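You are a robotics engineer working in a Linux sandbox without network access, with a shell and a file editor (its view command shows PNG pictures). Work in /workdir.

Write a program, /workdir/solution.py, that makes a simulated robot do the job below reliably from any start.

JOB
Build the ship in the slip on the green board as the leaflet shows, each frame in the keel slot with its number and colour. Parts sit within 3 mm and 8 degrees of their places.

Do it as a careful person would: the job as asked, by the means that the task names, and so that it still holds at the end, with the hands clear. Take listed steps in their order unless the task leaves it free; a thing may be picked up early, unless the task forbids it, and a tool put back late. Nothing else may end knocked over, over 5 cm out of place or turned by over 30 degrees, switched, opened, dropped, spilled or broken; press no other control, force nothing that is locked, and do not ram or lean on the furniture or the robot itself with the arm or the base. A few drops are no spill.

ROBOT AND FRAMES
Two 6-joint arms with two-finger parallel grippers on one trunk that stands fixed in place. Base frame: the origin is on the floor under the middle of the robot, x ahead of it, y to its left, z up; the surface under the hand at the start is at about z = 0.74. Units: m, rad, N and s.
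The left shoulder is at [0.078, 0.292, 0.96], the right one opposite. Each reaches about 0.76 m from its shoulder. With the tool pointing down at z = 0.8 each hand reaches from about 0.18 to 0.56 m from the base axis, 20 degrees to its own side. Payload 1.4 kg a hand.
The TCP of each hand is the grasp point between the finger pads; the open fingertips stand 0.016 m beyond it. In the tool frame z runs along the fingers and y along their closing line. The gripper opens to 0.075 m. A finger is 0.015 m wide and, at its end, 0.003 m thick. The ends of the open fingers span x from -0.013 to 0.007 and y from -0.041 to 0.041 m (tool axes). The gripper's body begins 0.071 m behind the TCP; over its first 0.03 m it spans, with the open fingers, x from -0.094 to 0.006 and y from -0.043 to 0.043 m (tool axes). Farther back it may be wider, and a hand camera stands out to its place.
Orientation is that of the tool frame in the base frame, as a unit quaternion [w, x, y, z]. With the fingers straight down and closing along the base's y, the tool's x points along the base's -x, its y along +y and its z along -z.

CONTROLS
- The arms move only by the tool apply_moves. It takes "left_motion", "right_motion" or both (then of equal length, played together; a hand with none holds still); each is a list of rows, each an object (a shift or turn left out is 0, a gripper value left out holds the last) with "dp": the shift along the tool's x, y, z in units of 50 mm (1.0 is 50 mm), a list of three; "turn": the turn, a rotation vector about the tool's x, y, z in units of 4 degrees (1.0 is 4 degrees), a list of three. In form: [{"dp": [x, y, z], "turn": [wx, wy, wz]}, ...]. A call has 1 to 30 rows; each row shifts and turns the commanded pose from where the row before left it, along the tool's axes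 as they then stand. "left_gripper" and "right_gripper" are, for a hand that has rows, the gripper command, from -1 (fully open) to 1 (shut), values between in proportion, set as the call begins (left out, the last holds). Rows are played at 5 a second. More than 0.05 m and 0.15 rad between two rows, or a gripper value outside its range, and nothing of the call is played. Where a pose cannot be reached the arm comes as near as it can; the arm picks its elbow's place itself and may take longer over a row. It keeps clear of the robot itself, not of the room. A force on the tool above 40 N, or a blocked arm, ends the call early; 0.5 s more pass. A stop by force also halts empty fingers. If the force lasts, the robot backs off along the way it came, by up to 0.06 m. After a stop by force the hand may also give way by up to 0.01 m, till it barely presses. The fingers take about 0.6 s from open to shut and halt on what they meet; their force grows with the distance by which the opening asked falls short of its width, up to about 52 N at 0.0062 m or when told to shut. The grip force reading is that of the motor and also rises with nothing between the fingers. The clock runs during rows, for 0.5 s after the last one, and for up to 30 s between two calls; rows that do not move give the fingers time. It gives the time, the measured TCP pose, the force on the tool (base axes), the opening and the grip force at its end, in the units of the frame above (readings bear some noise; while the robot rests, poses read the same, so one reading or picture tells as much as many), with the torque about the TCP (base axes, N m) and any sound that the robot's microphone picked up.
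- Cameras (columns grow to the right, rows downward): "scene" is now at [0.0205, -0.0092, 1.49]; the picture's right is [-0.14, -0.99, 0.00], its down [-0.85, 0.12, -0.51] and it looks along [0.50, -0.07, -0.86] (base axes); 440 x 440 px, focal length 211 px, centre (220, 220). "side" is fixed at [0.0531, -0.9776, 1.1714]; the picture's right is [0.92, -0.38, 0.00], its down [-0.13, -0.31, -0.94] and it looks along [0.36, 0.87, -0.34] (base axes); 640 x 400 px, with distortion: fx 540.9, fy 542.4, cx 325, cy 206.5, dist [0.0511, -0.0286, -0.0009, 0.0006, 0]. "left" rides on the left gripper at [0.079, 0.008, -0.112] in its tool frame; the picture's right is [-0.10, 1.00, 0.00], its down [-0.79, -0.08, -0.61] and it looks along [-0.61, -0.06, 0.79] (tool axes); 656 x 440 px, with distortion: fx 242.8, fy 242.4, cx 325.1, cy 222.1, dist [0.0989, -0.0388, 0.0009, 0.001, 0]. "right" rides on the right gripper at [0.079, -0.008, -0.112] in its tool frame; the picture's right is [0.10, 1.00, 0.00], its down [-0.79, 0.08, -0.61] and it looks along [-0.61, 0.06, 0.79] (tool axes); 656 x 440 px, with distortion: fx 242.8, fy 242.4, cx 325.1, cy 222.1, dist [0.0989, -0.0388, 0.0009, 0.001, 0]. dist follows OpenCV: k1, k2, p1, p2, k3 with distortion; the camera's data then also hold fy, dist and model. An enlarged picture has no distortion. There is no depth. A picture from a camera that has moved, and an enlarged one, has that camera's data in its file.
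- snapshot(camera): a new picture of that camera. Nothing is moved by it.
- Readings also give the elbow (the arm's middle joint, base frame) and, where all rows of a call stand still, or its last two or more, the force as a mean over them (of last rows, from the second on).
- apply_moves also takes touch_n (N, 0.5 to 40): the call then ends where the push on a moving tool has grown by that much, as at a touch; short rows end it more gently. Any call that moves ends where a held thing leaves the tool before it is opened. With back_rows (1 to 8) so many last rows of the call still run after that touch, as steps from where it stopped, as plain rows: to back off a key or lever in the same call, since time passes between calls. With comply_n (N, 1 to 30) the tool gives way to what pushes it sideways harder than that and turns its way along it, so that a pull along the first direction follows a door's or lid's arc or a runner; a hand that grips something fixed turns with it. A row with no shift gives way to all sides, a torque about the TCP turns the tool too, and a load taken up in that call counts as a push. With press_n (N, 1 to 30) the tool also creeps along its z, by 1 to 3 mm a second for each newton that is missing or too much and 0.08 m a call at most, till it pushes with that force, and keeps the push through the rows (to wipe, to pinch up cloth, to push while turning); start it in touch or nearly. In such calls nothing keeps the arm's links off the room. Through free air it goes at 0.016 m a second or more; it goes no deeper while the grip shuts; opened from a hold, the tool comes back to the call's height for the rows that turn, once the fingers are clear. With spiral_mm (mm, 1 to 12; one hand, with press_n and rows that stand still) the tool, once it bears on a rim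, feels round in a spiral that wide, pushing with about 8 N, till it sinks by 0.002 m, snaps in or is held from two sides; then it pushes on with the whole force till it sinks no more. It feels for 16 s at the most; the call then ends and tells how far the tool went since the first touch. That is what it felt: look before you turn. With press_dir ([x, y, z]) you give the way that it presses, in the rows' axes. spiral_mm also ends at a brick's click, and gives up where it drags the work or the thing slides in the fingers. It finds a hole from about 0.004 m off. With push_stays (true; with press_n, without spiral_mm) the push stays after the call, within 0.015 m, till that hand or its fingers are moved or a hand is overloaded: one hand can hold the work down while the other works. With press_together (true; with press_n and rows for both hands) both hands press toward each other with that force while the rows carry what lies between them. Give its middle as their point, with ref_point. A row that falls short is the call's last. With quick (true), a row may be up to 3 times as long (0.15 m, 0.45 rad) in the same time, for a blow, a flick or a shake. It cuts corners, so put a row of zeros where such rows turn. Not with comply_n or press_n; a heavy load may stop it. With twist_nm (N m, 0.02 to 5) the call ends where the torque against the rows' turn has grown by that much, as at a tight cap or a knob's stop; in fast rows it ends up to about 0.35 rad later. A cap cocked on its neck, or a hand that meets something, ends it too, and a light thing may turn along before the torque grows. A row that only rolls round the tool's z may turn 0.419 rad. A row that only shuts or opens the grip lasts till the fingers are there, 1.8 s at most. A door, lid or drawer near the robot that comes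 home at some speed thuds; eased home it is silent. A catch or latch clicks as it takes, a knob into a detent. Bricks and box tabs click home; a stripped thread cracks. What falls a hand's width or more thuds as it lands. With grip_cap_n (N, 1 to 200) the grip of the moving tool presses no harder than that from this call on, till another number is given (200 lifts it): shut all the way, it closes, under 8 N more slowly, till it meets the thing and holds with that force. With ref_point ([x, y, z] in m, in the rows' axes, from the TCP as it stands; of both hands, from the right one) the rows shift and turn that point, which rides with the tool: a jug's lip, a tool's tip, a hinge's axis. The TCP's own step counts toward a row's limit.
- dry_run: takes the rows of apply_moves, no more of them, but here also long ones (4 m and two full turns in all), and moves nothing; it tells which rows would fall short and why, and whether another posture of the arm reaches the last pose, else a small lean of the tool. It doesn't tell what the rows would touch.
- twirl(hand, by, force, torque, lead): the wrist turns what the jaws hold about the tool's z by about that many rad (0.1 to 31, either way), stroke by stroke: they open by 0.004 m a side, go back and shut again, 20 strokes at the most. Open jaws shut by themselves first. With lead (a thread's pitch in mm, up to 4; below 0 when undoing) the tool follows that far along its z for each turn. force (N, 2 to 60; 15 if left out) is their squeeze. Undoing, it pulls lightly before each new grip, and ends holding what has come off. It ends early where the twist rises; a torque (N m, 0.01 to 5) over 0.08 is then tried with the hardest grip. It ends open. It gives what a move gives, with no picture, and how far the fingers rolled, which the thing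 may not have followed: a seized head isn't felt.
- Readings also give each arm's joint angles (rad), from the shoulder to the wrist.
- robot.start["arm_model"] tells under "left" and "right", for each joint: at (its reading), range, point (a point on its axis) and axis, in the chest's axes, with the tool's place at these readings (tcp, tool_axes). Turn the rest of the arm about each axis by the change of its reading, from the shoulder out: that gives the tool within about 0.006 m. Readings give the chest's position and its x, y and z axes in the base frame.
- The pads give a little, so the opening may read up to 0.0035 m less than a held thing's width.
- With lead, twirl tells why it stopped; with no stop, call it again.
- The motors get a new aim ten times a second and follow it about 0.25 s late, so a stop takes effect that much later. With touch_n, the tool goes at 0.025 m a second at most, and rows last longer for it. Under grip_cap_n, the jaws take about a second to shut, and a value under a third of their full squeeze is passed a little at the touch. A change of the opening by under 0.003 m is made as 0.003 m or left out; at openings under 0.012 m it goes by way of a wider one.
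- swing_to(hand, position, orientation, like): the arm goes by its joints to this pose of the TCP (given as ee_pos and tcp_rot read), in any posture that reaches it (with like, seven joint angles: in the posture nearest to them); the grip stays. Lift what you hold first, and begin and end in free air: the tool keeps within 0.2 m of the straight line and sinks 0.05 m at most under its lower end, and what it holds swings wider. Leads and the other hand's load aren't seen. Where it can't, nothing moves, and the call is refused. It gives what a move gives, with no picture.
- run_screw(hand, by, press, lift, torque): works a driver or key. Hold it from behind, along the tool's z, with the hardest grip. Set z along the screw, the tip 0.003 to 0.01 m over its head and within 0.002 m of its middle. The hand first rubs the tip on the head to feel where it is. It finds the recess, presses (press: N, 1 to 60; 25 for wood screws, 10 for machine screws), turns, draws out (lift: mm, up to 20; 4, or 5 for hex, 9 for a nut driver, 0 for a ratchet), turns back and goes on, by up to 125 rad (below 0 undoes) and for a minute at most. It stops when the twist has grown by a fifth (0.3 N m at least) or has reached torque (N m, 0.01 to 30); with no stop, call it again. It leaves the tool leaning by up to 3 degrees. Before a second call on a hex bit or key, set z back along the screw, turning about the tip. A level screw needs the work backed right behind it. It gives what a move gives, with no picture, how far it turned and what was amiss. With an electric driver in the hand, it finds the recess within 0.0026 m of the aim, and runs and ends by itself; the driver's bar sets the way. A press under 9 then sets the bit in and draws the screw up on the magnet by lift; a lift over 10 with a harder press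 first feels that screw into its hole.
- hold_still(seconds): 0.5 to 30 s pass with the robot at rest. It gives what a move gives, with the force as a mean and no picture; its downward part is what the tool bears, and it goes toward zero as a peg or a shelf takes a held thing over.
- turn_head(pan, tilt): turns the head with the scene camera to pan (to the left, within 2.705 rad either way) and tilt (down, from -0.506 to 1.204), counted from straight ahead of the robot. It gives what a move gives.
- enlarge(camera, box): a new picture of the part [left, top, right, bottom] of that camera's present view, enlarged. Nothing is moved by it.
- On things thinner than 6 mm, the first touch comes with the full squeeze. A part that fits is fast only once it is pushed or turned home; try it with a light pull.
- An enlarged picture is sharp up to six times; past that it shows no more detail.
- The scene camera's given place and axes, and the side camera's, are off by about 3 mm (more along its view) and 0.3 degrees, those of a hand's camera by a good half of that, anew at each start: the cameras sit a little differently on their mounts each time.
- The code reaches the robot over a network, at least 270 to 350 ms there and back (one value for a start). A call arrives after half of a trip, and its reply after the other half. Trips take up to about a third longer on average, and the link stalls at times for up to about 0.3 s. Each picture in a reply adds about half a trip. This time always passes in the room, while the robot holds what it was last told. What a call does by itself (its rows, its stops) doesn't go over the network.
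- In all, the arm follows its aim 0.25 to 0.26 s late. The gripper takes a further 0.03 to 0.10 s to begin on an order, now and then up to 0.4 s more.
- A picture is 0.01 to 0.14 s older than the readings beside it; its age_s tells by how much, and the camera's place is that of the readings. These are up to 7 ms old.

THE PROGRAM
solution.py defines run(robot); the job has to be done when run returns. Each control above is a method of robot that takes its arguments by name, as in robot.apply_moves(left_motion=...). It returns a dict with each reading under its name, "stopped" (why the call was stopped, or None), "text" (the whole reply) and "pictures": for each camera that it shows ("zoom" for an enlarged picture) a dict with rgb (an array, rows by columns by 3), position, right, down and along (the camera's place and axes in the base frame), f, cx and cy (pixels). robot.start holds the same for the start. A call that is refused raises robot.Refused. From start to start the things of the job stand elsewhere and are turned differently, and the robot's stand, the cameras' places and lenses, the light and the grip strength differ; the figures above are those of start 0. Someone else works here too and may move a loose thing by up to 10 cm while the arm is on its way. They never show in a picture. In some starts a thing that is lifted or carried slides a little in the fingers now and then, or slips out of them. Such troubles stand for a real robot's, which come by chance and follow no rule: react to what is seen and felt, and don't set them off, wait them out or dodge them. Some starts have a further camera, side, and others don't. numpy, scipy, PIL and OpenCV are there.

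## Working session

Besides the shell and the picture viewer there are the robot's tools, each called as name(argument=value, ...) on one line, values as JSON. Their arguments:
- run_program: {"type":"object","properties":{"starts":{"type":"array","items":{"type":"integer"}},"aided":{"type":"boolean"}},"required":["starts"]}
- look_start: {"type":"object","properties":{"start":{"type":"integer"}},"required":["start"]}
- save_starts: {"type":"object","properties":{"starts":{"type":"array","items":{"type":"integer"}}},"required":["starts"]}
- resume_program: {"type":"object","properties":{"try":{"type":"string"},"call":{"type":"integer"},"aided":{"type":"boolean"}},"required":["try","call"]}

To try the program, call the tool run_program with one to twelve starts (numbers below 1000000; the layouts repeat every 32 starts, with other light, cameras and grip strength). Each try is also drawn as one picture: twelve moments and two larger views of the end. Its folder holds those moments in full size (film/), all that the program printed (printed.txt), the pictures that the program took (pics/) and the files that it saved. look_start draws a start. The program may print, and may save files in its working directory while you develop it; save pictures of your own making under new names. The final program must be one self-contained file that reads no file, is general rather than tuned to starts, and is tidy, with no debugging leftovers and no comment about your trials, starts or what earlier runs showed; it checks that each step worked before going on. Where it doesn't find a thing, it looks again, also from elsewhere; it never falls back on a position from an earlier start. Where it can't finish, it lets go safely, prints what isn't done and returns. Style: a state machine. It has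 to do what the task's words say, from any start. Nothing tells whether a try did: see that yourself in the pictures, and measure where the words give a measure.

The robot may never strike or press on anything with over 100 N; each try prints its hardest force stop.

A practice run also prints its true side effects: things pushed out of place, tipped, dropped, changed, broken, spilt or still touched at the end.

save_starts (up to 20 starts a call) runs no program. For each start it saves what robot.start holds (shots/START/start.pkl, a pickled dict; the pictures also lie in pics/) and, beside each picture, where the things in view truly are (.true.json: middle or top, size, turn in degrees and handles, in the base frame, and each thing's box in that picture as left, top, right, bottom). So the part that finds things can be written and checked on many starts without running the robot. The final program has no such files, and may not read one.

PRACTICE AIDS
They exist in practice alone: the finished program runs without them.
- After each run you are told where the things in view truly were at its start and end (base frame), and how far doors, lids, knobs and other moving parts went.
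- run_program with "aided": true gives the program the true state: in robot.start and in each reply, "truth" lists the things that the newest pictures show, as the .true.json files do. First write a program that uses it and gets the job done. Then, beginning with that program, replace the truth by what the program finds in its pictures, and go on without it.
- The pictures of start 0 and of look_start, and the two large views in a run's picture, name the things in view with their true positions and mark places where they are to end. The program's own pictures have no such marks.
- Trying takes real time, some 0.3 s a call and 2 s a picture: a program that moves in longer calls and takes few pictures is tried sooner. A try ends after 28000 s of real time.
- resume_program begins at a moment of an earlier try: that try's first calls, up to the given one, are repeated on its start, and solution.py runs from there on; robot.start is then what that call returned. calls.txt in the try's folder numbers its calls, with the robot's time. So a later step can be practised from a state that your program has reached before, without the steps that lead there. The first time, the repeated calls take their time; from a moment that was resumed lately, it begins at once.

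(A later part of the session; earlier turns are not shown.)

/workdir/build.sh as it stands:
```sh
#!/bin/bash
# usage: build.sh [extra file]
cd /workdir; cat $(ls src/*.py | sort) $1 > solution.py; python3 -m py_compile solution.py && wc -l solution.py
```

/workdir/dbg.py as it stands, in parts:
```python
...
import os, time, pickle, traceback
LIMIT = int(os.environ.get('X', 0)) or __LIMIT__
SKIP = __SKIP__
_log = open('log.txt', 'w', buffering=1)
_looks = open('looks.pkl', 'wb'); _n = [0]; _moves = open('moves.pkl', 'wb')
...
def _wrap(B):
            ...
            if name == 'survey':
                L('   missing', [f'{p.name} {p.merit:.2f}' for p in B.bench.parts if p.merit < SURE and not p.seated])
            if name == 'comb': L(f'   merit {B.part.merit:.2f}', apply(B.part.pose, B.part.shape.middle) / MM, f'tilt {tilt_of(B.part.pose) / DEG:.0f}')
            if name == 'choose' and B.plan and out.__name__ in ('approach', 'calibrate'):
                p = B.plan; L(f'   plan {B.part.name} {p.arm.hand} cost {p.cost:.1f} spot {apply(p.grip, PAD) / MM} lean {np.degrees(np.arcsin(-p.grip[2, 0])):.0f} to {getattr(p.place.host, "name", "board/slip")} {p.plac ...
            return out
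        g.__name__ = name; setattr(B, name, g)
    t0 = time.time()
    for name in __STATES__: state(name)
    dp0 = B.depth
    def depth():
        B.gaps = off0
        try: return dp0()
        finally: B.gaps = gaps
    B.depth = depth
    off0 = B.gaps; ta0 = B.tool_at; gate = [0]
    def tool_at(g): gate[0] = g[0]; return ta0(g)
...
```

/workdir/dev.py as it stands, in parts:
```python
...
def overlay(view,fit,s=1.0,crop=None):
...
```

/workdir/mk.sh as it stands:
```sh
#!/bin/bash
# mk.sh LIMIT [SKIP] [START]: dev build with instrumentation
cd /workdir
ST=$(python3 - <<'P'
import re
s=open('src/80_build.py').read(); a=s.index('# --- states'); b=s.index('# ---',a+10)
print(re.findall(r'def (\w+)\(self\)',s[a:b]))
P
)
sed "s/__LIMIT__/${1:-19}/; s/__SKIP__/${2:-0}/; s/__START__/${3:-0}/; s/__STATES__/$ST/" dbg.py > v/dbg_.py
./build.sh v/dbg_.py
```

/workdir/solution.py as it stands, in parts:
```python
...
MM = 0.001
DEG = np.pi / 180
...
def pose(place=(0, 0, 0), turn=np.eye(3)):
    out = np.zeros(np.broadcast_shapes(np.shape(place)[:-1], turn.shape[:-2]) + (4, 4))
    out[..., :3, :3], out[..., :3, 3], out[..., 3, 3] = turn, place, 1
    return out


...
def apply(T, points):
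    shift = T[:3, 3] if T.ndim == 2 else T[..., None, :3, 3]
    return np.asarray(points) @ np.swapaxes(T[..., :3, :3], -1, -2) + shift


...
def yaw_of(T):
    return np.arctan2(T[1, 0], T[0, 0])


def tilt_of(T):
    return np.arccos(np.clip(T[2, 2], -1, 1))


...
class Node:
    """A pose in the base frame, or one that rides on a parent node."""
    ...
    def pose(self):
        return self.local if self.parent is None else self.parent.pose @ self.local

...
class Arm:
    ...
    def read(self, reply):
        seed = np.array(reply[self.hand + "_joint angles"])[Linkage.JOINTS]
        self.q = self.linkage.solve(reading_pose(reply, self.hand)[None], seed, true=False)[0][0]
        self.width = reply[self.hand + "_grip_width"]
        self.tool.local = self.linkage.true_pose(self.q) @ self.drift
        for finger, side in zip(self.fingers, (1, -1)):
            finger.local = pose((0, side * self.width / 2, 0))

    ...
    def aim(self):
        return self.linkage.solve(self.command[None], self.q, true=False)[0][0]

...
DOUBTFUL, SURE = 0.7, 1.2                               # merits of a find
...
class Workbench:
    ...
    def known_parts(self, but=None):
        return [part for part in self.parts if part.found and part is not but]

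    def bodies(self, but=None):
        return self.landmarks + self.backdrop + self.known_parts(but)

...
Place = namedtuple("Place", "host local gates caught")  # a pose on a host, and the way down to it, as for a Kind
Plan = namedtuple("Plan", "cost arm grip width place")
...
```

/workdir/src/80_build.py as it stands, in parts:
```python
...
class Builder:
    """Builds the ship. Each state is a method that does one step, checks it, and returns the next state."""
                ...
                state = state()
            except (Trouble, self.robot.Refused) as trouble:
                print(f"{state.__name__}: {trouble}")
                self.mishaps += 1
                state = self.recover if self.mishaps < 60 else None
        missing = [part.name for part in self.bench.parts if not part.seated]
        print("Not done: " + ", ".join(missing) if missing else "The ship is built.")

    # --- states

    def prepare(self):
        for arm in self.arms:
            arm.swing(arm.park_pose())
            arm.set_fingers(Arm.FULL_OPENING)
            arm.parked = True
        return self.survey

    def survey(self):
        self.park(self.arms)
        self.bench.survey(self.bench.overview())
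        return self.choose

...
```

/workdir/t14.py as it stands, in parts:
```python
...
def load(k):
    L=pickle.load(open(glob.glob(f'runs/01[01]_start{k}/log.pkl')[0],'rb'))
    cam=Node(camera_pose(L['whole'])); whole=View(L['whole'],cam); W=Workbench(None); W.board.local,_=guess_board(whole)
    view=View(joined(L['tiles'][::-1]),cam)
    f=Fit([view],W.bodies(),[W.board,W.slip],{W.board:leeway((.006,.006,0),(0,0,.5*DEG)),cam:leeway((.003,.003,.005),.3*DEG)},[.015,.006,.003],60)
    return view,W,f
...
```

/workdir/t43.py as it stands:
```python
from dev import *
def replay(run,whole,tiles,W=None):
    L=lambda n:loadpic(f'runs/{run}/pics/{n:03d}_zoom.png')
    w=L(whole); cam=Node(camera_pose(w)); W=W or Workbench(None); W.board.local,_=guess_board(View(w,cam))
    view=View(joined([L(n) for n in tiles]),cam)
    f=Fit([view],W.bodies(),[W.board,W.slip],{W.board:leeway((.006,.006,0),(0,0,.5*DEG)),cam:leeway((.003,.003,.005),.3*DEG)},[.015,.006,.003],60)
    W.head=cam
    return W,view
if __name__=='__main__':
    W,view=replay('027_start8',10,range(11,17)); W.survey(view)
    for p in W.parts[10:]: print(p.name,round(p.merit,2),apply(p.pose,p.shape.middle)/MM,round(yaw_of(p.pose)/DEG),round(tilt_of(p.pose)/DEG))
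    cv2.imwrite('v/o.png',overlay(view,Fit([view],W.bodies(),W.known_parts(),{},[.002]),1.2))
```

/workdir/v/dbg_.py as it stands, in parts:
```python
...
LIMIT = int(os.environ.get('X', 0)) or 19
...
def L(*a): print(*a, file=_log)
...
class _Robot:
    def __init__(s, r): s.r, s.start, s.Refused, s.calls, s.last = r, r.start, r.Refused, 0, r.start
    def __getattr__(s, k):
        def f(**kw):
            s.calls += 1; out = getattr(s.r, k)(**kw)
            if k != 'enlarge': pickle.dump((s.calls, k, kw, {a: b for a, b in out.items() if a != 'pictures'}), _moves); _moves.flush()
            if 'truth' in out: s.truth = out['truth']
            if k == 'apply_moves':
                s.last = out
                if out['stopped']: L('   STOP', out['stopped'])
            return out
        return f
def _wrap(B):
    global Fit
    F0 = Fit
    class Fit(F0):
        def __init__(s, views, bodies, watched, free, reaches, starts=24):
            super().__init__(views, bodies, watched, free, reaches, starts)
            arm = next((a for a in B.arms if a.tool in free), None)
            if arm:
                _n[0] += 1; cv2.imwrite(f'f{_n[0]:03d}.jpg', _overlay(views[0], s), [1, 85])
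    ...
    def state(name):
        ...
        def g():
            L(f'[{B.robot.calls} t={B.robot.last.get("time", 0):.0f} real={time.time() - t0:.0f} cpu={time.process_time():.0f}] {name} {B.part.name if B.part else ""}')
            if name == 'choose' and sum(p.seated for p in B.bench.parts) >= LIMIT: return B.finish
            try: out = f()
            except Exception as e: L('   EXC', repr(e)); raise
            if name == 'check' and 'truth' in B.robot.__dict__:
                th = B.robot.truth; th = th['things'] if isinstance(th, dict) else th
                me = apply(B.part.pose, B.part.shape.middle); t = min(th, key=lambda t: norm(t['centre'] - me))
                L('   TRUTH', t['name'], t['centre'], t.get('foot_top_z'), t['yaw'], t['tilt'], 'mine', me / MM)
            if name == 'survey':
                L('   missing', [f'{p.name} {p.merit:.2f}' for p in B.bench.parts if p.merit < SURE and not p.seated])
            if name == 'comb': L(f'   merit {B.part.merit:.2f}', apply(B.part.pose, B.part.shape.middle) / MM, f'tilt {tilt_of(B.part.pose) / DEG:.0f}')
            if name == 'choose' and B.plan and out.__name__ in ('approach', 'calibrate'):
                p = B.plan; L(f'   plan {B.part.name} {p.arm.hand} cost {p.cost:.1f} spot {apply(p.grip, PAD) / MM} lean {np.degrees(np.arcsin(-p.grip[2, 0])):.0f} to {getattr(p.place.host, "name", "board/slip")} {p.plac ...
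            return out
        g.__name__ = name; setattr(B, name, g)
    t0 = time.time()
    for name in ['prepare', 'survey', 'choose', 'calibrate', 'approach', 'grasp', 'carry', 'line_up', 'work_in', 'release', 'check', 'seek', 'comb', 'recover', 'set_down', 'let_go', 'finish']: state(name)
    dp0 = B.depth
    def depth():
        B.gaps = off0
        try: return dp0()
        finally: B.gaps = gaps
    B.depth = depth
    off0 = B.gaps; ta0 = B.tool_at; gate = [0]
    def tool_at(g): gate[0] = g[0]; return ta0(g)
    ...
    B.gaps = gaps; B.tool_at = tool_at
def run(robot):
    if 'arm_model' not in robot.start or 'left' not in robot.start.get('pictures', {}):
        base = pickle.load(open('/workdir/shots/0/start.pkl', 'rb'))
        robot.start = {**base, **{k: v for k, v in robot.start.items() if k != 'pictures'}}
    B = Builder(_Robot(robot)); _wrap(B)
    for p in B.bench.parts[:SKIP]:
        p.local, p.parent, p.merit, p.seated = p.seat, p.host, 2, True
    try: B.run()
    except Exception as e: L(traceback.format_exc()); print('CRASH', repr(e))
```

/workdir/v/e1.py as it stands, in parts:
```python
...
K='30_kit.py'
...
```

```bash
cd /workdir && ls -dt v/src_* ; ls -t *.py | head -20; cat t41.py; python3 t41.py 027_start3 027_start8 | cut -c1-260 | head -60
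```

```text
v/src_029
v/src_026
v/src_025
solution.py
t42.py
t44.py
t43.py
dbg.py
t33.py
t41.py
t40.py
t39.py
t38.py
t37.py
t36.py
x9.py
t35.py
t34.py
t32.py
t31.py
t30.py
t29.py
sm.py
import re,sys,glob
for d in sys.argv[1:]:
    print('==',d); cur=None; out=''
    for l in open(f'runs/{d}/log.txt'):
        m=re.match(r'\[.*\] (\w+) (.*)',l)
        if m:
            st=m[1]
            if st=='work_in': out=m[2]+':'
            elif out and st=='release': pass
            elif out and st!='check': print(out,'->',st if st!='choose' else ''); out=''
        m=re.match(r'\s+gate (\S+) f\d+ \[(.*?)\](\[.*?\])? r',l)
        if m and out and st=='work_in':
            g=[float(x) for x in m[2].split()]; out+=f' {g[2]:.1f}'+(f'/{float(m[3][1:-1].split()[2]):.1f}' if m[3] else '')
        if 'TRUTH' in l and out: out+=' | T '+l.split('[')[1].split(']')[0].split(',')[2]
== 027_start3
keel: 19.2/30.9 5.5/19.2 1.6/7.9 0.4/1.6 | T  0.797 -> 
frame 1: 50.7 34.5 20.9 20.9 20.8 20.8 20.7 20.7 20.8 20.7 20.7 20.7 20.7 20.7 20.7 20.7 20.8 20.8 20.8 20.9 20.7 20.7 20.7 20.8 20.9 20.7 20.7 20.7 20.6 20.7 20.6 20.7 20.7 20.6 20.7 20.7 -> recover
frame 1: 48.8 36.6 20.6 20.5 20.5 20.5 20.5 20.5 20.5 20.5 20.5 20.5 20.5 20.6 20.5 20.6 20.5 20.6 20.5 20.5 20.5 20.5 20.5 20.5 20.4 20.5 20.5 20.6 20.5 20.5 20.6 20.4 20.4 20.4 20.5 20.5 -> recover
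frame 1: 14.3 6.9 -1.3 | T  0.773 -> 
frame 1: 50.3 35.5 20.5 20.5 20.5 20.4 20.5 20.5 20.4 20.4 20.5 20.5 20.4 20.4 20.4 20.4 20.4 20.3 20.4 20.4 20.5 20.5 20.5 20.4 20.4 20.4 20.4 20.4 20.4 20.4 20.4 20.4 20.4 20.4 20.4 20.4 -> recover
frame 1: 48.7 34.9 20.7 20.6 20.6 20.6 20.6 20.6 20.6 20.6 20.8 20.8 20.7 20.6 20.6 20.6 20.7 20.6 20.6 20.6 20.7 20.8 20.6 20.6 20.5 20.6 20.7 20.7 20.6 20.6 20.7 20.6 20.6 20.5 20.6 20.6 -> recover
frame 1: 13.6 4.4 -1.1 | T  0.773 -> 
frame 1: 50.2 35.3 19.1 2.1 0.4 | T  0.803 -> 
frame 2: 50.1 33.8 21.5 18.8 0.3 | T  0.803 -> 
frame 3: 49.7 36.3 22.5 22.3 28.3 17.8 0.5 | T  0.803 -> 
frame 4: 48.2 36.2 22.6 22.6 18.6 0.5 | T  0.803 -> 
frame 5: 51.3 35.8 21.5 21.0 30.2 35.5 29.7 29.9 21.0 21.1 21.0 20.8 21.2 21.4 28.9 32.0 20.9 21.0 21.0 21.0 21.3 21.5 20.9 21.2 21.1 21.1 21.2 20.9 21.0 20.9 21.2 20.9 20.4 21.0 21.0 21.8 -> recover
frame 5: 53.1 34.9 21.5 21.7 21.8 21.3 21.3 21.2 21.2 21.5 21.2 21.2 21.6 21.5 21.2 21.3 28.5 35.7 21.2 21.2 18.4 -0.9 | T  0.803 -> 
frame 6: 48.6 35.5 21.8 21.8 21.7 21.5 21.9 21.8 21.5 21.5 21.8 21.6 21.5 21.5 21.8 21.6 21.5 21.4 21.6 19.1 -0.5 | T  0.803 -> 
frame 7: 49.3 35.9 19.6 19.9 19.7 19.8 19.8 19.6 19.7 19.6 19.7 19.6 19.6 19.7 19.7 21.7 25.1 24.8 24.7 25.0 24.9 24.6 24.9 24.3 24.3 27.6 36.1 34.4 20.6 20.6 20.4 20.5 20.8 20.6 20.6 28.3 -> recover
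frame 7: 51.1 36.5 19.1 3.5 3.4 1.0 1.2 -> recover
== 027_start8
keel: 19.5/32.1 6.8/19.3 0.3/7.2 0.3/2.2 0.2/0.7 | T  0.797 -> 
frame 1: 47.9 36.4 19.3 0.6 | T  0.803 -> 
frame 2: 50.3 35.9 22.5 22.4 22.5 22.3 18.7 0.5 | T  0.803 -> 
frame 3: 48.1 34.5 19.6 0.8 | T  0.803 -> 
frame 4: 49.7 36.3 22.8 22.9 22.9 22.8 22.7 22.7 22.8 22.8 22.8 22.8 22.8 22.8 22.8 22.8 22.8 22.7 22.8 22.8 22.8 22.7 22.7 17.8 0.6 | T  0.803 -> 
frame 5: 14.7 4.6 0.0 | T  0.773 -> 
frame 5: 51.3 33.7 26.0 26.0 26.1 26.0 26.0 26.0 26.0 26.0 26.0 26.1 26.0 26.1 26.0 26.0 25.9 26.0 25.9 25.9 26.1 25.9 25.9 26.0 25.5 25.9 25.9 25.9 25.9 25.9 25.7 25.6 25.5 25.4 25.7 25.9 -> recover
frame 5: 50.2 34.3 26.5 26.5 26.6 26.5 26.5 26.5 26.5 26.5 26.5 26.4 26.5 26.4 26.5 26.5 26.5 26.5 26.4 26.4 26.5 26.3 26.4 26.4 26.3 26.3 26.2 26.4 26.3 26.5 26.3 26.4 26.3 26.3 26.3 26.3 -> recover
frame 5: 14.6 11.5 11.8 5.2 2.4 2.3 2.3 2.1 2.2 2.2 1.9 1.7 2.0 1.9 1.6 1.4 1.4 1.4 1.3 1.1 1.2 1.2 1.0 | T  0.773 -> 
frame 5: 50.6 34.1 18.2 0.7 | T  0.803 -> 
frame 6: 49.4 34.7 23.3 23.2 22.9 22.9 22.9 23.1 23.1 23.1 23.0 22.8 23.1 23.0 22.9 23.0 23.2 23.1 23.1 22.9 23.2 23.2 23.1 22.9 22.8 22.9 23.1 23.0 23.1 23.0 22.9 23.1 23.1 23.0 23.1 23.0 -> recover
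frame 6: 49.1 35.4 23.0 23.0 22.9 22.9 22.8 23.1 22.9 23.1 23.1 22.8 22.9 23.1 22.8 23.1 23.0 23.2 22.9 23.3 23.2 23.2 23.2 23.2 23.0 23.2 23.2 23.1 23.2 23.1 22.8 22.9 22.9 22.9 23.2 23.0 -> recover
frame 6: 15.4 10.4 10.3 10.0 10.0 10.0 10.0 4.4 0.8 | T  0.773 -> 
frame 6: 49.7 33.4 16.9 0.5 | T  0.803 -> 
frame 7: 50.5 34.3 23.7 23.7 23.2 16.7 1.5 1.5 1.4 1.4 1.0 1.5 1.6 1.0 | T  0.803 -> 
frame 8: 14.9 4.5 -0.4 | T  0.773 -> 
frame 8: 49.9 33.8 23.1 16.3 0.5 | T  0.803 -> 
frame 9: 50.9 33.6 23.2 15.4 0.6 | T  0.803 -> 
aft deck: 10.0/18.3 3.8/13.1 3.3/9.4 4.2/9.5 0.9/3.5 0.6/1.8 | T  0.831 -> 
```

```bash
cd /workdir && diff <(sed -n '/def work_in/,/def release/p' v/src_026/80_build.py) <(sed -n '/def work_in/,/def release/p' v/src_029/80_build.py); echo ======; diff <(sed -n '/def pressed/,/def holds/p' v/src_026/80_build.py) <(sed -n '/def pressed/,/def holds/p' v/src_029/80_build.py); echo =====; grep -n "(50, 50)" -A1 v/src_026/30_kit.py v/src_029/30_kit.py; ls runs/027_start3 | grep -v jpg; [ -f runs/027_start3/solution.py ] && sed -n '/def work_in/,/def release/p' runs/027_start3/solution.py
```

```text
4,5c4,5
<         level = pushes = 0
<         for _ in range(32):
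---
>         level = pushes = hops = 0
>         for _ in range(36):
8c8
<             allowed = np.array(gates[1:]) * MM + 0.003 + 0.006 * np.ptp(self.part.kind.ends) * MM
---
>             allowed = np.array(gates[1:]) * MM + 0.003 + self.part.long * (0.0012 + 0.0008 * bool(pushes))
15,16c15,16
<                 pushes = 0
<                 arm.glide(self.tool_at(gates[level]), Arm.CREEP)
---
>                 pushes = hops = 0
>                 arm.glide(self.pressed(level, 0, gaps), Arm.CREEP)
19c19
<                 arm.glide(shifted(self.tool_at(gates[level]), pushes * 0.003 * (0.7 * arm.inward() - (0, 0, 1))), Arm.CREEP)
---
>                 arm.glide(self.pressed(level, pushes, gaps), Arm.CREEP)
21,22c21,24
<                 pushes = 0
<                 self.aim = self.bias() + np.clip(0.7 * (self.aim - self.bias()) - 0.4 * gaps * (1, 1, 0), -0.002, 0.002)
---
>                 pushes, hops = 0, hops + 1
>                 groping = RNG.normal(0, np.clip(hops - 3, 0, 5) * 0.00015, 3)
>                 change = 0.7 * (self.aim - self.bias()) - 0.4 * gaps + groping
>                 self.aim = self.bias() + np.clip(change, -0.002, 0.002) * (1, 1, 0)
24c26
<             self.look_at_load(1)
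---
>             self.look_at_load()
======
0a1,8
>     def pressed(self, level, pushes, gaps):
>         """The tool's aim for pressing the part through a gate. It slants inward, or the part would wedge itself."""
>         gates = np.array(self.plan.place.gates) * MM
>         lead = min(0.2 * np.min(gates[level - 1] - gates[level]), 0.003) * (level == len(gates) - 1)
>         down = max(0.002 + 0.003 * pushes - np.max(gaps[:, 2] - gates[level]), 0)
>         return shifted(self.tool_at(gates[level] / MM), (lead + 0.002 * pushes) * self.arm.inward() - (0, 0, down))
> 
>     def holds(self):
=====
v/src_026/30_kit.py:165:             [(50, 50), (34, 34), (17, 17), HOME], (0.3, 0.3, 0.3, 1, 1, 3), [(90, 0), (-90, 0)], RACKS)
v/src_026/30_kit.py-166-DECK_GATES, DECK_PLAY = [(12.5, 21), (3.5, 12.5), (1.5, 3), HOME], (0.3, 0.4, 0.3, 0.1, 1, 0.2)
--
v/src_029/30_kit.py:178:             [(50, 50), (34, 34), (17, 17), HOME], (0.3, 0.3, 0.3, 1, 1, 3), [(90, 0), (-90, 0)], RACKS)
v/src_029/30_kit.py-179-DECK_GATES, DECK_PLAY = [(12.5, 21), (3.5, 12.5), (1.5, 3), HOME], (0.3, 0.4, 0.3, 0.1, 1, 0.2)
calls.txt
film
film.png
log.txt
looks.pkl
moves.pkl
pics
printed.txt
solution.py
    def work_in(self):
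        """Lowers the part from gate to gate. Where it lands on a rim, it is lifted a little and aimed anew."""
        arm, gates = self.arm, self.plan.place.gates
        level = pushes = hops = 0
        for _ in range(36):
            gaps = self.gaps()
            across = norm(gaps[:, :2], axis=1).max()
            allowed = np.array(gates[1:]) * MM + 0.003 + self.part.long * (0.0012 + 0.0008 * bool(pushes))
            before, level = level, 1 + (gaps[:, 2] < allowed).all(1).sum()
            if across > 0.007:
                break
            if level == len(gates):
                return self.release
            if level > before:
                pushes = hops = 0
                arm.glide(self.pressed(level, 0, gaps), Arm.CREEP)
            elif level == before and pushes < (3 if gates[level] == HOME else across < 0.0012):
                pushes += 1
                arm.glide(self.pressed(level, pushes, gaps), Arm.CREEP)
            else:
                pushes, hops = 0, hops + 1
                groping = RNG.normal(0, np.clip(hops - 3, 0, 5) * 0.00015, 3)
                change = 0.7 * (self.aim - self.bias()) - 0.4 * gaps + groping
                self.aim = self.bias() + np.clip(change, -0.002, 0.002) * (1, 1, 0)
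                arm.descend(raised(self.tool_at(gates[level - 1]), 0.010 if level == 1 else 0.004), self.tool_at(gates[level]))
            self.look_at_load()
        raise Trouble(f"the {self.part.name} does not go in")

    def release(self):
```

```bash
cd /workdir && ls -la --time-style=full-iso v/src_029 v/src_026 src runs/027_start3/log.txt runs/028_start0/printed.txt runs/029_start0/printed.txt t3[4-9].py t4*.py | cut -c24-; cat t40.py t42.py t44.py | head -80
```

```text
t 107646 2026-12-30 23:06:01.445657175 +0000 runs/027_start3/log.txt
t      0 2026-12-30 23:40:30.069744426 +0000 runs/028_start0/printed.txt
t      0 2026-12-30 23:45:07.573161565 +0000 runs/029_start0/printed.txt
t    876 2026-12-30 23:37:50.131882683 +0000 t34.py
t   1321 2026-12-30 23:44:13.722626008 +0000 t35.py
t    715 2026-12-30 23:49:41.374967463 +0000 t36.py
t   1492 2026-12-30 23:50:08.012139926 +0000 t37.py
t   1563 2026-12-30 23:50:32.210964054 +0000 t38.py
t   2124 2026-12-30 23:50:58.965449330 +0000 t39.py
t    285 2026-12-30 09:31:42.935706210 +0000 t4.py
t   1874 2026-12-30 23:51:31.435076684 +0000 t40.py
t    693 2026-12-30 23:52:36.469775065 +0000 t41.py
t    764 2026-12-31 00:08:14.769814641 +0000 t42.py
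t    776 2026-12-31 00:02:26.753930654 +0000 t43.py
t   1561 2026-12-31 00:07:20.359693797 +0000 t44.py



t  4096 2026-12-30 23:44:44.901004739 +0000 .
t  4096 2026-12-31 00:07:52.457813700 +0000 ..
t  2938 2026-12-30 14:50:02.083577766 +0000 10_base.py
t  7336 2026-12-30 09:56:03.351532440 +0000 20_shape.py
t 15864 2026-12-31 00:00:30.128399427 +0000 30_kit.py
t 18315 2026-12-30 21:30:35.653922403 +0000 40_vision.py
t 13006 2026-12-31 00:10:38.478705913 +0000 50_arm.py
t  6759 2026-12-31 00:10:38.478036883 +0000 55_room.py
t  6316 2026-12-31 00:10:38.478346273 +0000 60_find.py
t  7963 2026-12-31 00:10:38.478530053 +0000 65_bench.py
t  8924 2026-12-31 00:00:30.129016468 +0000 70_plan.py
t 18716 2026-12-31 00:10:38.479578774 +0000 80_build.py



t  4096 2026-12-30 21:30:35.632543517 +0000 .
t  4096 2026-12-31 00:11:30.801822909 +0000 ..
t  2938 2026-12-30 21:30:35.632543517 +0000 10_base.py
t  7336 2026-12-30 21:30:35.631534427 +0000 20_shape.py
t 13158 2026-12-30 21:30:35.632554647 +0000 30_kit.py
t 18378 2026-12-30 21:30:35.632012527 +0000 40_vision.py
t 12665 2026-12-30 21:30:35.632060767 +0000 50_arm.py
t  5550 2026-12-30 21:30:35.632080327 +0000 55_room.py
t  6322 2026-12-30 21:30:35.632312837 +0000 60_find.py
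t  6910 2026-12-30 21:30:35.632419217 +0000 65_bench.py
t  8628 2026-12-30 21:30:35.632461437 +0000 70_plan.py
t 16747 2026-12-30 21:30:35.632511067 +0000 80_build.py



t  4096 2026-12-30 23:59:44.125409104 +0000 .
t  4096 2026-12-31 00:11:30.801822909 +0000 ..
t  2938 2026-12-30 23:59:44.125342573 +0000 10_base.py
t  7336 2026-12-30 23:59:44.124930843 +0000 20_shape.py
t 14036 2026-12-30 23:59:44.125409104 +0000 30_kit.py
t 18315 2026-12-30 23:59:44.125132323 +0000 40_vision.py
t 12665 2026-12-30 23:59:44.125154463 +0000 50_arm.py
t  5550 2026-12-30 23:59:44.125177843 +0000 55_room.py
t  6416 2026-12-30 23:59:44.125223163 +0000 60_find.py
t  6951 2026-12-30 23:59:44.125263173 +0000 65_bench.py
t  8628 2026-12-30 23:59:44.125298103 +0000 70_plan.py
t 18309 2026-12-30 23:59:44.125463244 +0000 80_build.py
from dev import *
from scipy.optimize import least_squares
E=pickle.load(open('v/edges.pkl','rb'))
P0=dict(zip(range(1,10),[2.2,2.45,2.7,3.1,3.6,3.45,3.1,2.75,2.65]))
def dist(pts,o):
    a,b=o[:-1],o[1:]; t=np.clip(np.sum((pts[:,None]-a)*(b-a),2)/np.sum((b-a)**2,1),0,1); d=pts[:,None]-a-t[...,None]*(b-a)
    k=norm(d,axis=2).argmin(1); d=d[np.arange(len(k)),k]; e=unit(b-a)[k]; return d[:,0]*e[:,1]-d[:,1]*e[:,0]
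np.set_printoptions(linewidth=200,suppress=True,precision=2)
def mk(n,zs,p,dw=0):
    w=FRAME_WIDTH[n]/2+dw; zs=np.array(zs); return np.vstack([(3.9,0),np.c_[w*(1-(1-zs/46)**p)**(1/p),zs],(w,46)])
for z0 in ([1.8,6.5,14,24,35],[1.8,6.5,14,28],[1,4,9,16,25,35]):
    f=lambda x:np.concatenate([dist(np.vstack(E[n]),mk(n,x[9:-1],x[n-1],x[-1])) for n in range(1,10)])
    r=least_squares(f,np.r_[list(P0.values()),z0,0],loss='cauchy',f_scale=.12); print(np.median(abs(r.fun)),r.x)
for n in (1,3,5,7,9):
    pts=np.vstack(E[n]); o=mk(n,[1.8,6.5,14,24,35],P0[n])
    r=least_squares(lambda x:np.r_[dist(pts,np.vstack([o[0],x.reshape(-1,2),o[-1]])),.02*(x-o[1:-1].ravel())],o[1:-1].ravel(),loss='cauchy',f_scale=.12); print(n,np.median(abs(r.fun)).round(3),r.x.reshape(-1,2).tolist().__repr__()[:0],r.x[::2]/FRAME_WIDTH[n]*2,r.x[1::2])
print()
A=np.c_[[.44,.69,.86,.96,1],[1.1,9.3,18.4,28.1,37.8]]; B=np.c_[[.6,.79,.91,.98,1],[1.3,6.3,14.8,25.6,38.2]]
def mk(n,x):
    s=np.r_[0,x[20:23],1,x[23:27]][n-1]; w=FRAME_WIDTH[n]/2; v=(x[:10]*(1-s)+x[10:20]*s).reshape(5,2)*(w,1)
    return np.vstack([(3.9,0),v,(w,46)])
r=least_squares(lambda x:np.concatenate([dist(np.vstack(E[n]),mk(n,x)) for n in range(1,10)]),np.r_[A.ravel(),B.ravel(),.2,.4,.7,.9,.7,.45,.4],loss='cauchy',f_scale=.12)
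np.set_printoptions(precision=3); print(np.median(abs(r.fun)),r.x[:10],r.x[10:20],r.x[20:]); print([np.median(abs(dist(np.vstack(E[n]),mk(n,r.x)))).round(2) for n in range(1,10)])
from t33 import *
W,arms=world(8); p=W.parts[11]; print(p.pose, p.merit)
W,arms=world(2); p=W.parts[15]; print(p.name,p.pose,p.merit,p.rest, W.board.pose)
own=own_costs(arms[0],p,W.board.pose); print(own[p.grip_rests==1].reshape(2,2,9,2)[...,0])
rel=W.relief(but=p)
for arm in arms:
    T=p.pose@p.grips[12,p.grip_rests==1][:36:2]; q,ok=arm.linkage.solve(T); print(ok*1,strain(arm.linkage,q),*room_at(arm,q,arm.skin(.024),rel),sep='\n')
print((inv(W.board.pose)@p.pose)[:3,3]/MM)
for Tq in T[15:]:
    pts=apply(Tq,arm.skin(.024)); cell=np.rint((pts[:,:2]-rel.CORNER)/MM).astype(int); h=pts[:,2]/MM-rel.layers[cell[:,0]*rel.SIZE[1]+cell[:,1],0]/10
    for k in np.argsort(h)[[0,10,30]]: print(round(h[k],1),arm.skin(.024)[k]/MM,apply(inv(W.board.pose),pts[k])/MM)
from t33 import *
src=open('runs/027_start8/solution.py').read().split('# ---- development')[0]; O={}; exec(src,O)
r=R(); r.start=pickle.load(open('shots/8/start.pkl','rb')); G=O
L=lambda n:loadpic(f'runs/027_start8/pics/{n:03d}_zoom.png')
W=G['Workbench'](None); w=L(10); cam=Node(camera_pose(w)); W.board.local,_=guess_board(View(w,cam))
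view=G['View'](joined([L(n) for n in range(11,17)]),cam)
f=G['Fit']([view],W.bodies(),[W.board,W.slip],{W.board:leeway((.006,.006,0),(0,0,.5*DEG)),cam:leeway((.003,.003,.005),.3*DEG)},[.015,.006,.003],60); W.survey(view)
print(W.parts[11].pose)
for t in range(8):
    arms=[G['Arm'](r,h) for h in HANDS]; rng=np.random.default_rng(t)
    for a in arms: a.linkage.error=a.linkage.error+2*Linkage.DOUBT*rng.normal(size=18)*np.r_[np.ones(6),0,0,0,np.ones(9)]*(t>0)
    for p in W.parts[:11]: p.local,p.parent,p.seated=p.seat@twist_pose(rng.normal(size=6)*np.repeat([.0005,.01],3)*(p is not W.parts[10])),p.host,True
    k=W.parts[0]; k.local=k.seat@pose((.0005,-.0014,0),rot((0,2.4*DEG,0)))
    try: print(t,desc(G['make_plan'](W,arms,W.parts[11])))
    except Exception as e: print(t,e)
    if t==0:
        p=W.parts[11]; rel=W.relief(but=p); own=G['own_costs'](arms[0],p,W.board.pose); print(own.min())
        for T,g in ((p.pose,(0,0)),(p.host.pose@p.seat,p.kind.gates[0])): c=G['grip_costs'](arms[1],p,T,rel,own<np.inf,g); print(c.min(),(c<np.inf).sum())
        H=rel.layers[:,0].reshape(rel.SIZE); cv2.imwrite('v/o.png',cv2.resize(np.clip((H[400:650,400:1000]-7450)/4,0,255).astype(np.uint8),None,fx=2,fy=2)); break
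```

```bash
cd /workdir && for d in runs/021_start0 runs/024_* runs/025_* runs/026_* runs/027_*; do echo $d $(grep "real=" $d/log.txt | tail -1); done; grep "real=" runs/027_start1/log.txt | awk 'NR%25==0' | cut -c1-50
```

```text
runs/021_start0
runs/024_start0 [412 t=1073 real=1469] recover frame 9
runs/024_start6 [454 t=1169 real=1576] recover aft deck
runs/025_start0 [406 t=845 real=1165] finish deckhouse
runs/025_start1 [271 t=574 real=751] recover frame 9
runs/025_start6 [242 t=455 real=812] recover keel
runs/026_start0 [659 t=1342 real=2085] finish fore mast
runs/026_start1 [780 t=1687 real=3673] finish deckhouse
runs/026_start4 [620 t=1322 real=1941] finish aft mast
runs/026_start6 [635 t=1390 real=2208] finish aft mast
runs/027_start1 [1257 t=2636 real=5978 cpu=302] finish fore mast
runs/027_start10 [453 t=875 real=2229 cpu=89] finish frame 1
runs/027_start11 [527 t=1114 real=2686 cpu=105] finish frame 1
runs/027_start3 [878 t=1822 real=4191 cpu=169] finish frame 7
runs/027_start5 [538 t=1123 real=2661 cpu=103] finish frame 1
runs/027_start7 [110 t=265 real=450 cpu=76] finish keel
runs/027_start8 [875 t=1945 real=4320 cpu=211] finish fore deck
runs/027_start9 [784 t=1620 real=3632 cpu=175] finish frame 5
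[224 t=473 real=1101 cpu=50] recover frame 1
[293 t=603 real=1367 cpu=62] grasp frame 3
[381 t=782 real=1716 cpu=78] carry frame 6
[728 t=1534 real=3601 cpu=143] set_down frame 6
[865 t=1821 real=4201 cpu=168] carry frame 8
[935 t=1973 real=4465 cpu=186] grasp aft deck
[1084 t=2254 real=5146 cpu=242] carry deckhouse
[1171 t=2448 real=5574 cpu=268] line_up near cask
[1249 t=2620 real=5926 cpu=299] work_in fore mast
```

```bash
cd /workdir && python3 - <<'P'
s=open('dbg.py').read()
s=s.replace("SKIP = __SKIP__\n","RESUME = __RESUME__\nDROPS = __DROPS__\nREAL_LIMIT = __REAL__\n_states = open('states.pkl', 'wb')\n")
s=s.replace("def _wrap(B):",'''def _nodes(B): return {'board': B.bench.board, 'slip': B.bench.slip, 'left': B.arms[0].tool, 'right': B.arms[1].tool, **{p.name: p for p in B.bench.parts}}
_PART, _ARM = 'seated failures astray merit unsearched'.split(), 'drift fresh lag command parked calibrated q width'.split()
def _snap(B, name):
    N = _nodes(B); key = {id(n): k for k, n in N.items()}; K = lambda n: key.get(id(n)); p = B.plan
    return dict(calls=B.robot.calls, state=name, nodes={k: (n.local, K(n.parent)) for k, n in N.items()}, head=B.bench.head and B.bench.head.local,
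                parts={p.name: {a: copy.copy(getattr(p, a)) for a in _PART} for p in B.bench.parts},
                arms=[dict({k: copy.copy(getattr(a, k)) for k in _ARM}, error=a.linkage.error, doubt=a.linkage.doubt, camera=a.camera.local) for a in B.arms],
                arm=B.arm and B.arm.hand, part=K(B.part), anchor=B.anchor, aim=B.aim.copy(), fetched=[K(p) for p in B.fetched],
                plan=p and (p.cost, p.arm.hand, p.grip, p.width, (K(p.place.host), *p.place[1:])))
def _restore(B, S):
    N = _nodes(B); A = {a.hand: a for a in B.arms}
    for k, (local, parent) in S['nodes'].items(): N[k].local, N[k].parent = local, N.get(parent)
    if S['head'] is not None: B.bench.head = Node(S['head'])
    for k, d in S['parts'].items(): N[k].__dict__.update(d)
    for a, d in zip(B.arms, S['arms']):
        d = dict(d); a.linkage.error, a.linkage.doubt, a.camera.local = d.pop('error'), d.pop('doubt'), d.pop('camera'); a.__dict__.update(d)
        for finger, side in zip(a.fingers, (1, -1)): finger.local = pose((0, side * a.width / 2, 0))
    B.arm, B.part, B.anchor, B.aim, B.fetched = A.get(S['arm']), N.get(S['part']), S['anchor'], S['aim'], [N[k] for k in S['fetched']]
    if S['plan']: c, h, g, w, pl = S['plan']; B.plan = Plan(c, A[h], g, w, Place(N[pl[0]], *pl[1:]))
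def _load(run, calls, state=None):
    with open(f'/workdir/runs/{run}/states.pkl', 'rb') as f:
        while True:
            S = pickle.load(f)
            if S['calls'] == calls and state in (None, S['state']): return S
def _wrap(B):''')
s=s.replace("            if name == 'choose' and sum(p.seated for p in B.bench.parts) >= LIMIT: return B.finish\n",
"""            pickle.dump(_snap(B, name), _states); _states.flush()
            if name == 'choose' and (sum(p.seated for p in B.bench.parts) >= LIMIT or time.time() - t0 > REAL_LIMIT): return B.finish
            if name == 'carry' and DROPS and B.plan.place.host is B.part.host and B.part.name not in dropped and _rng.random() < DROPS:
                dropped.append(B.part.name); B.robot.drop = _rng.random()
""")
s=s.replace("    t0 = time.time()\n","    t0 = time.time(); dropped = []; _rng = np.random.default_rng(int(B.robot.start['left_ee_pos'][0] * 1e4 + B.robot.start['right_ee_pos'][0] * 1e8))\n")
s=s.replace("s.last = r, r.start, r.Refused, 0, r.start","s.last, s.drop = r, r.start, r.Refused, 0, r.start, None")
s=s.replace("""        def f(**kw):
""","""        def f(**kw):
            if k == 'apply_moves' and s.drop is not None:
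                m = next(a for a in kw if a.endswith('motion')); n = int(s.drop * len(kw[m])); s.drop = None
                if n: f(**{m: kw[m][:n]})
                out = f(**{m: [{}] * 2, m.replace('motion', 'gripper'): 0.0 if s.last[m.replace('motion', 'grip_width')] < 0.02 else -1.0})
                out = f(**{m: [{}] * 4, m.replace('motion', 'gripper'): 1.0})
                L('   INJECTED DROP'); return dict(out, stopped='the held thing left the tool')
""")
a=s.index("def run(robot):")
s=s[:a]+'''def run(robot):
    if RESUME: robot.start = pickle.load(open(f'/workdir/runs/{RESUME[0]}/start.pkl', 'rb'))
    pickle.dump(robot.start, open('start.pkl', 'wb'))
    B = Builder(_Robot(robot)); _wrap(B)
    if RESUME:
        S = _load(*RESUME); _restore(B, S); B.robot.calls = S['calls']; first = B.prepare
        def prepare(): B.prepare = first; return getattr(B, S['state'])
        B.prepare = prepare
    try: B.run()
    except Exception as e: L(traceback.format_exc()); print('CRASH', repr(e))
'''
open('dbg.py','w').write(s)
open('mk.sh','w').write('''#!/bin/bash
# [R="'030_start1',57,'approach'"] [D=0.2] [T=4500] mk.sh LIMIT: dev build with instrumentation
cd /workdir
ST=$(python3 - <<'P'
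import re
s=open('src/80_build.py').read(); a=s.index('# --- states'); b=s.index('# ---',a+10)
print(re.findall(r'def (\\w+)\\(self\\)',s[a:b]))
P
)
sed "s/__LIMIT__/${1:-19}/; s/__RESUME__/(${R})/; s/__DROPS__/${D:-0}/; s/__REAL__/${T:-4500}/; s/__STATES__/$ST/" dbg.py > v/dbg_.py
./build.sh v/dbg_.py
''')
P
./mk.sh 19; grep -n "RESUME =\|DROPS =\|REAL_LIMIT =" solution.py
cat > t45.py <<'P'
from t43 import *
run,whole=sys.argv[1],int(sys.argv[2]); tiles=range(whole+1,int(sys.argv[3])+1); names=sys.argv[4].split(',')
W,view=replay(run,whole,tiles); t0=time.time()
for p in W.parts: p.astray=p.name in names
W.survey(view)
for p in W.parts:
    if p.astray or p.merit<SURE: print(p.name,round(p.merit,2),apply(p.pose,p.shape.middle)/MM,round(yaw_of(p.pose)/DEG),round(tilt_of(p.pose)/DEG),'rest',p.rest)
print(time.time()-t0)
cv2.imwrite(f'v/o_{run}.png',overlay(view,Fit([view],W.bodies(),W.known_parts(),{},[.002]),1.0))
P
ls runs/027_start7/pics | grep png | tr '\n' ' ' | cut -c1-900; python3 - <<'P'
import json,glob
for r in ('027_start7','029_start0','029_start6'):
    print(r,[(f[-13:-10],round(json.load(open(f))['f'])) for f in sorted(glob.glob(f'/workdir/runs/{r}/pics/*zoom.json'))][-50 if r[2]=='7' else -10:])
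P
```

```text
  File "<stdin>", line 58
    open('mk.sh','w').write('''#!/bin/bash
                            ^
SyntaxError: unterminated triple-quoted string literal (detected at line 64)
bash: syntax error near unexpected token `)'
bash: `)'
```

```bash
cd /workdir && cp dbg.py v/dbg_029.py && cat > v/e.py <<'EOF'
s=open('dbg.py').read()
s=s.replace("SKIP = __SKIP__\n","RESUME = __RESUME__\nDROPS = __DROPS__\nREAL_LIMIT = __REAL__\n_states = open('states.pkl', 'wb')\n")
s=s.replace("def _wrap(B):",'''def _nodes(B): return {'board': B.bench.board, 'slip': B.bench.slip, 'left': B.arms[0].tool, 'right': B.arms[1].tool, **{p.name: p for p in B.bench.parts}}
_PART, _ARM = 'seated failures astray merit unsearched'.split(), 'drift fresh lag command parked calibrated q width'.split()
def _snap(B, name):
    N = _nodes(B); key = {id(n): k for k, n in N.items()}; K = lambda n: key.get(id(n)); p = B.plan
    return dict(calls=B.robot.calls, state=name, nodes={k: (n.local, K(n.parent)) for k, n in N.items()}, head=B.bench.head and B.bench.head.local,
                parts={p.name: {a: copy.copy(getattr(p, a)) for a in _PART} for p in B.bench.parts},
                arms=[dict({k: copy.copy(getattr(a, k)) for k in _ARM}, error=a.linkage.error, doubt=a.linkage.doubt, camera=a.camera.local) for a in B.arms],
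                arm=B.arm and B.arm.hand, part=K(B.part), anchor=B.anchor, aim=B.aim.copy(), fetched=[K(p) for p in B.fetched],
                plan=p and (p.cost, p.arm.hand, p.grip, p.width, (K(p.place.host), *p.place[1:])))
def _restore(B, S):
    N = _nodes(B); A = {a.hand: a for a in B.arms}
    for k, (local, parent) in S['nodes'].items(): N[k].local, N[k].parent = local, N.get(parent)
    if S['head'] is not None: B.bench.head = Node(S['head'])
    for k, d in S['parts'].items(): N[k].__dict__.update(d)
    for a, d in zip(B.arms, S['arms']):
        d = dict(d); a.linkage.error, a.linkage.doubt, a.camera.local = d.pop('error'), d.pop('doubt'), d.pop('camera'); a.__dict__.update(d)
        for finger, side in zip(a.fingers, (1, -1)): finger.local = pose((0, side * a.width / 2, 0))
    B.arm, B.part, B.anchor, B.aim, B.fetched = A.get(S['arm']), N.get(S['part']), S['anchor'], S['aim'], [N[k] for k in S['fetched']]
    if S['plan']: c, h, g, w, pl = S['plan']; B.plan = Plan(c, A[h], g, w, Place(N[pl[0]], *pl[1:]))
def _load(run, calls, state=None):
    with open(f'/workdir/runs/{run}/states.pkl', 'rb') as f:
        while True:
            S = pickle.load(f)
            if S['calls'] == calls and state in (None, S['state']): return S
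def _wrap(B):''')
s=s.replace("            if name == 'choose' and sum(p.seated for p in B.bench.parts) >= LIMIT: return B.finish\n",
"""            pickle.dump(_snap(B, name), _states); _states.flush()
            if name == 'choose' and (sum(p.seated for p in B.bench.parts) >= LIMIT or time.time() - t0 > REAL_LIMIT): return B.finish
            if name == 'carry' and DROPS and B.plan.place.host is B.part.host and B.part.name not in dropped and _rng.random() < DROPS:
                dropped.append(B.part.name); B.robot.drop = _rng.random()
""")
s=s.replace("    t0 = time.time()\n","    t0 = time.time(); dropped = []; _rng = np.random.default_rng()\n")
s=s.replace("s.last = r, r.start, r.Refused, 0, r.start","s.last, s.drop = r, r.start, r.Refused, 0, r.start, None")
s=s.replace("""        def f(**kw):
""","""        def f(**kw):
            if k == 'apply_moves' and s.drop is not None:
                m = next(a for a in kw if a.endswith('motion')); n = int(s.drop * len(kw[m])); s.drop = None
                if n: f(**{m: kw[m][:n]})
                out = f(**{m: [{}] * 2, m.replace('motion', 'gripper'): 0.0 if s.last[m.replace('motion', 'grip_width')] < 0.02 else -1.0})
                out = f(**{m: [{}] * 4, m.replace('motion', 'gripper'): 1.0})
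                L('   INJECTED DROP'); return dict(out, stopped='the held thing left the tool')
""")
a=s.index("def run(robot):")
s=s[:a]+'''def run(robot):
    if RESUME: robot.start = pickle.load(open(f'/workdir/runs/{RESUME[0]}/start.pkl', 'rb'))
    pickle.dump(robot.start, open('start.pkl', 'wb'))
    B = Builder(_Robot(robot)); _wrap(B)
    if RESUME:
        S = _load(*RESUME); _restore(B, S); B.robot.calls = S['calls']; first = B.prepare
        def prepare(): B.prepare = first; return getattr(B, S['state'])
        B.prepare = prepare
    try: B.run()
    except Exception as e: L(traceback.format_exc()); print('CRASH', repr(e))
'''
open('dbg.py','w').write(s)
m=open('mk.sh').read()
m=m.replace('s/__SKIP__/${2:-0}/; s/__START__/${3:-0}/;','s/__RESUME__/(${R})/; s/__DROPS__/${D:-0}/; s/__REAL__/${T:-4500}/;').replace('# mk.sh LIMIT [SKIP] [START]','''# [R="'030_start1',57,'approach'"] [D=0.2] [T=4500] mk.sh LIMIT''')
open('mk.sh','w').write(m)
EOF
python3 v/e.py; ./mk.sh 19; grep -n "RESUME =\|DROPS =\|REAL_LIMIT =" solution.py
cat > t45.py <<'EOF'
from t43 import *
run,whole=sys.argv[1],int(sys.argv[2]); tiles=range(whole+1,int(sys.argv[3])+1); names=sys.argv[4].split(',')
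W,view=replay(run,whole,tiles); t0=time.time()
for p in W.parts: p.astray=p.name in names
W.survey(view)
for p in W.parts:
    if p.astray or p.merit<SURE: print(p.name,round(p.merit,2),apply(p.pose,p.shape.middle)/MM,round(yaw_of(p.pose)/DEG),round(tilt_of(p.pose)/DEG),'rest',p.rest)
print(time.time()-t0)
cv2.imwrite(f'v/o_{run}.png',overlay(view,Fit([view],W.bodies(),W.known_parts(),{},[.002]),1.0))
EOF
python3 - <<'EOF'
import json,glob
for r in ('027_start7','029_start0','029_start6'):
    print(r,[(f[-13:-10],round(json.load(open(f))['f'])) for f in sorted(glob.glob(f'/workdir/runs/{r}/pics/*zoom.json'))][-50 if r[2]=='7' else -10:])
EOF
```

```text
2162 solution.py
2039:RESUME = ()
2040:DROPS = 0
2041:REAL_LIMIT = 4500
027_start7 [('018', 986), ('021', 232), ('023', 232), ('026', 232), ('029', 821), ('030', 232), ('033', 822), ('038', 821), ('041', 821), ('042', 232), ('045', 822), ('047', 822), ('052', 821), ('055', 360), ('056', 232), ('059', 307), ('064', 306), ('065', 737), ('072', 179), ('073', 986), ('074', 986), ('075', 986), ('076', 986), ('077', 986), ('078', 986), ('079', 986), ('080', 986), ('083', 232), ('085', 232), ('088', 232), ('091', 410), ('092', 232), ('094', 460), ('096', 232), ('098', 410), ('099', 232), ('102', 412), ('103', 232), ('107', 406), ('108', 232), ('110', 412), ('111', 232), ('115', 407), ('116', 232), ('118', 429), ('119', 232), ('123', 434), ('124', 232), ('126', 434), ('127', 232)]
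029_start0 [('096', 1224), ('105', 211), ('106', 1162), ('107', 1162), ('108', 1162), ('109', 1162), ('110', 1162), ('111', 1162), ('112', 1162), ('113', 1162)]
029_start6 [('098', 1225), ('107', 227), ('108', 1247), ('109', 1247), ('110', 1247), ('111', 1247), ('112', 1247), ('113', 1247), ('114', 1247), ('115', 1247)]
```

```bash
cd /workdir && cat x9.py | head -40; (python3 t45.py 027_start7 72 80 keel > v/a.txt 2>&1; python3 t45.py 029_start6 107 115 "frame 5,frame 6,frame 7,frame 8,frame 9" > v/c.txt 2>&1) & python3 t45.py 029_start0 105 113 "frame 5,frame 6,frame 7,frame 8,frame 9" > v/b.txt 2>&1; wait; cat v/a.txt v/b.txt v/c.txt
```

```text
import pickle
def run(robot):
    B=Builder(robot); B.prepare(); B.survey(); L,R=B.arms; W=B.bench
    B.take(R); B.part=W.parts[1]; B.calibrate(); B.take(L); B.calibrate()
    k=int(round((W.board.pose[1,3]+.136)/.05)); out=[]
    for j,p in enumerate(W.parts[1+3*k:4+3*k]):
        B.part=p; B.arm=L; B.plan=make_plan(W,[L],p); B.plan=B.plan._replace(grip=p.grips[1,0,9]); 
        B.approach(); B.grasp()
        F=pose((.40,.07,.90)); B.go(L,F@inv(p.local))
        for yaw,lean,d in ((90,40,.07),(80,55,.09)):
            Rm=tool_turn(yaw*DEG,lean*DEG); T=pose(apply(F,(0,0,.02))-Rm@(unit(np.array([-.079,0,.112]))*d),Rm)
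            try:
                B.go(R,T,.075); v=zoomed(robot,'right',R.camera,apply(p.pose,p.shape.corners),.2)
                out.append((p.name,v.f,v.centre,np.ones(3),v.camera.pose,np.clip(v.rgb,0,255).astype(np.uint8),{p.name:p.pose,'f0':L.fingers[0].pose,'f1':L.fingers[1].pose}))
            except (Trouble,robot.Refused) as e: print(yaw,p.name,e)
        pickle.dump(out,open('faces.pkl','wb'))
        B.go(R,pose((.3,-.25,.97),tool_turn(45*DEG,10*DEG)))
        D=W.board.pose@pose([(-.085,.12,.05),(.0,.06,.07),(.085,.14,.04)][j],rot((0,0,[.3,0,-.2][j]))); B.go(L,D@inv(p.local))
        L.set_fingers(.03); B.anchor=None; p.hang_on(W.board); p.merit=0; B.rise(.03)
    B.park(B.arms); W.overview()
keel 1.45 [298.1  -95.45 764.43] -14 72 rest 1
deckhouse 0 [ 0.   0.  14.5] 0 0 rest 0
capstan 0 [ 0.  0. 11.] 0 0 rest 0
21.938689470291138
frame 4 0 [ 0.  0. 28.] 0 0 rest 0
frame 5 1.32 [560.09  82.65 748.15] 171 88 rest 1
frame 6 0 [ 0.  0. 28.] 0 0 rest 0
frame 7 1.81 [372.66 219.32 771.15] 0 0 rest 0
frame 8 2.02 [512.27 264.49 772.55] 0 0 rest 0
frame 9 1.33 [511.73 126.25 772.78] -1 1 rest 0
25.303067684173584
frame 5 1.97 [372.68 363.93 772.21] 0 0 rest 0
frame 6 1.86 [512.51 225.58 772.46] 0 0 rest 0
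frame 7 0 [ 0.  0. 28.] 0 0 rest 0
frame 8 0 [ 0.  0. 28.] 0 0 rest 0
frame 9 1.45 [546.86  73.59 747.84] 168 91 rest 2
aft deck 1.2 [ 592.57 -366.42  754.87] 55 3 rest 0
39.60504102706909
```

```bash
cd /workdir && (python3 t45.py 029_start6 107 115 "frame 7,frame 8,frame 9" > v/c.txt 2>&1) & cd /workdir; python3 t45.py 029_start0 105 113 "frame 4,frame 5,frame 6" > v/b.txt 2>&1; wait; cat v/b.txt v/c.txt; python3 - <<'EOF'
import cv2, numpy as np
ims=[cv2.imread(f'/workdir/v/o_{r}.png') for r in ('029_start0','029_start6','027_start7')]
print([i.shape for i in ims])
ims=[ims[0][100:800,200:1100],ims[1][100:800,200:1100]]
cv2.imwrite('/workdir/v/o.png',np.hstack(ims))
EOF
```

```text
frame 4 1.2 [560.35  82.4  748.01] -10 90 rest 2
frame 5 1.32 [473.08 -25.24 800.67] 0 2 rest 0
frame 6 0 [ 0.  0. 28.] 0 0 rest 0
25.8246111869812
frame 7 1.05 [379.06  82.23 773.03] -163 5 rest 0
frame 8 0 [ 0.  0. 28.] 0 0 rest 0
frame 9 1.46 [546.99  73.64 747.84] 168 91 rest 2
aft deck 1.19 [ 592.84 -366.59  754.58] 55 3 rest 0
37.13808035850525
[(880, 1760, 3), (880, 1760, 3), (880, 1760, 3)]
```

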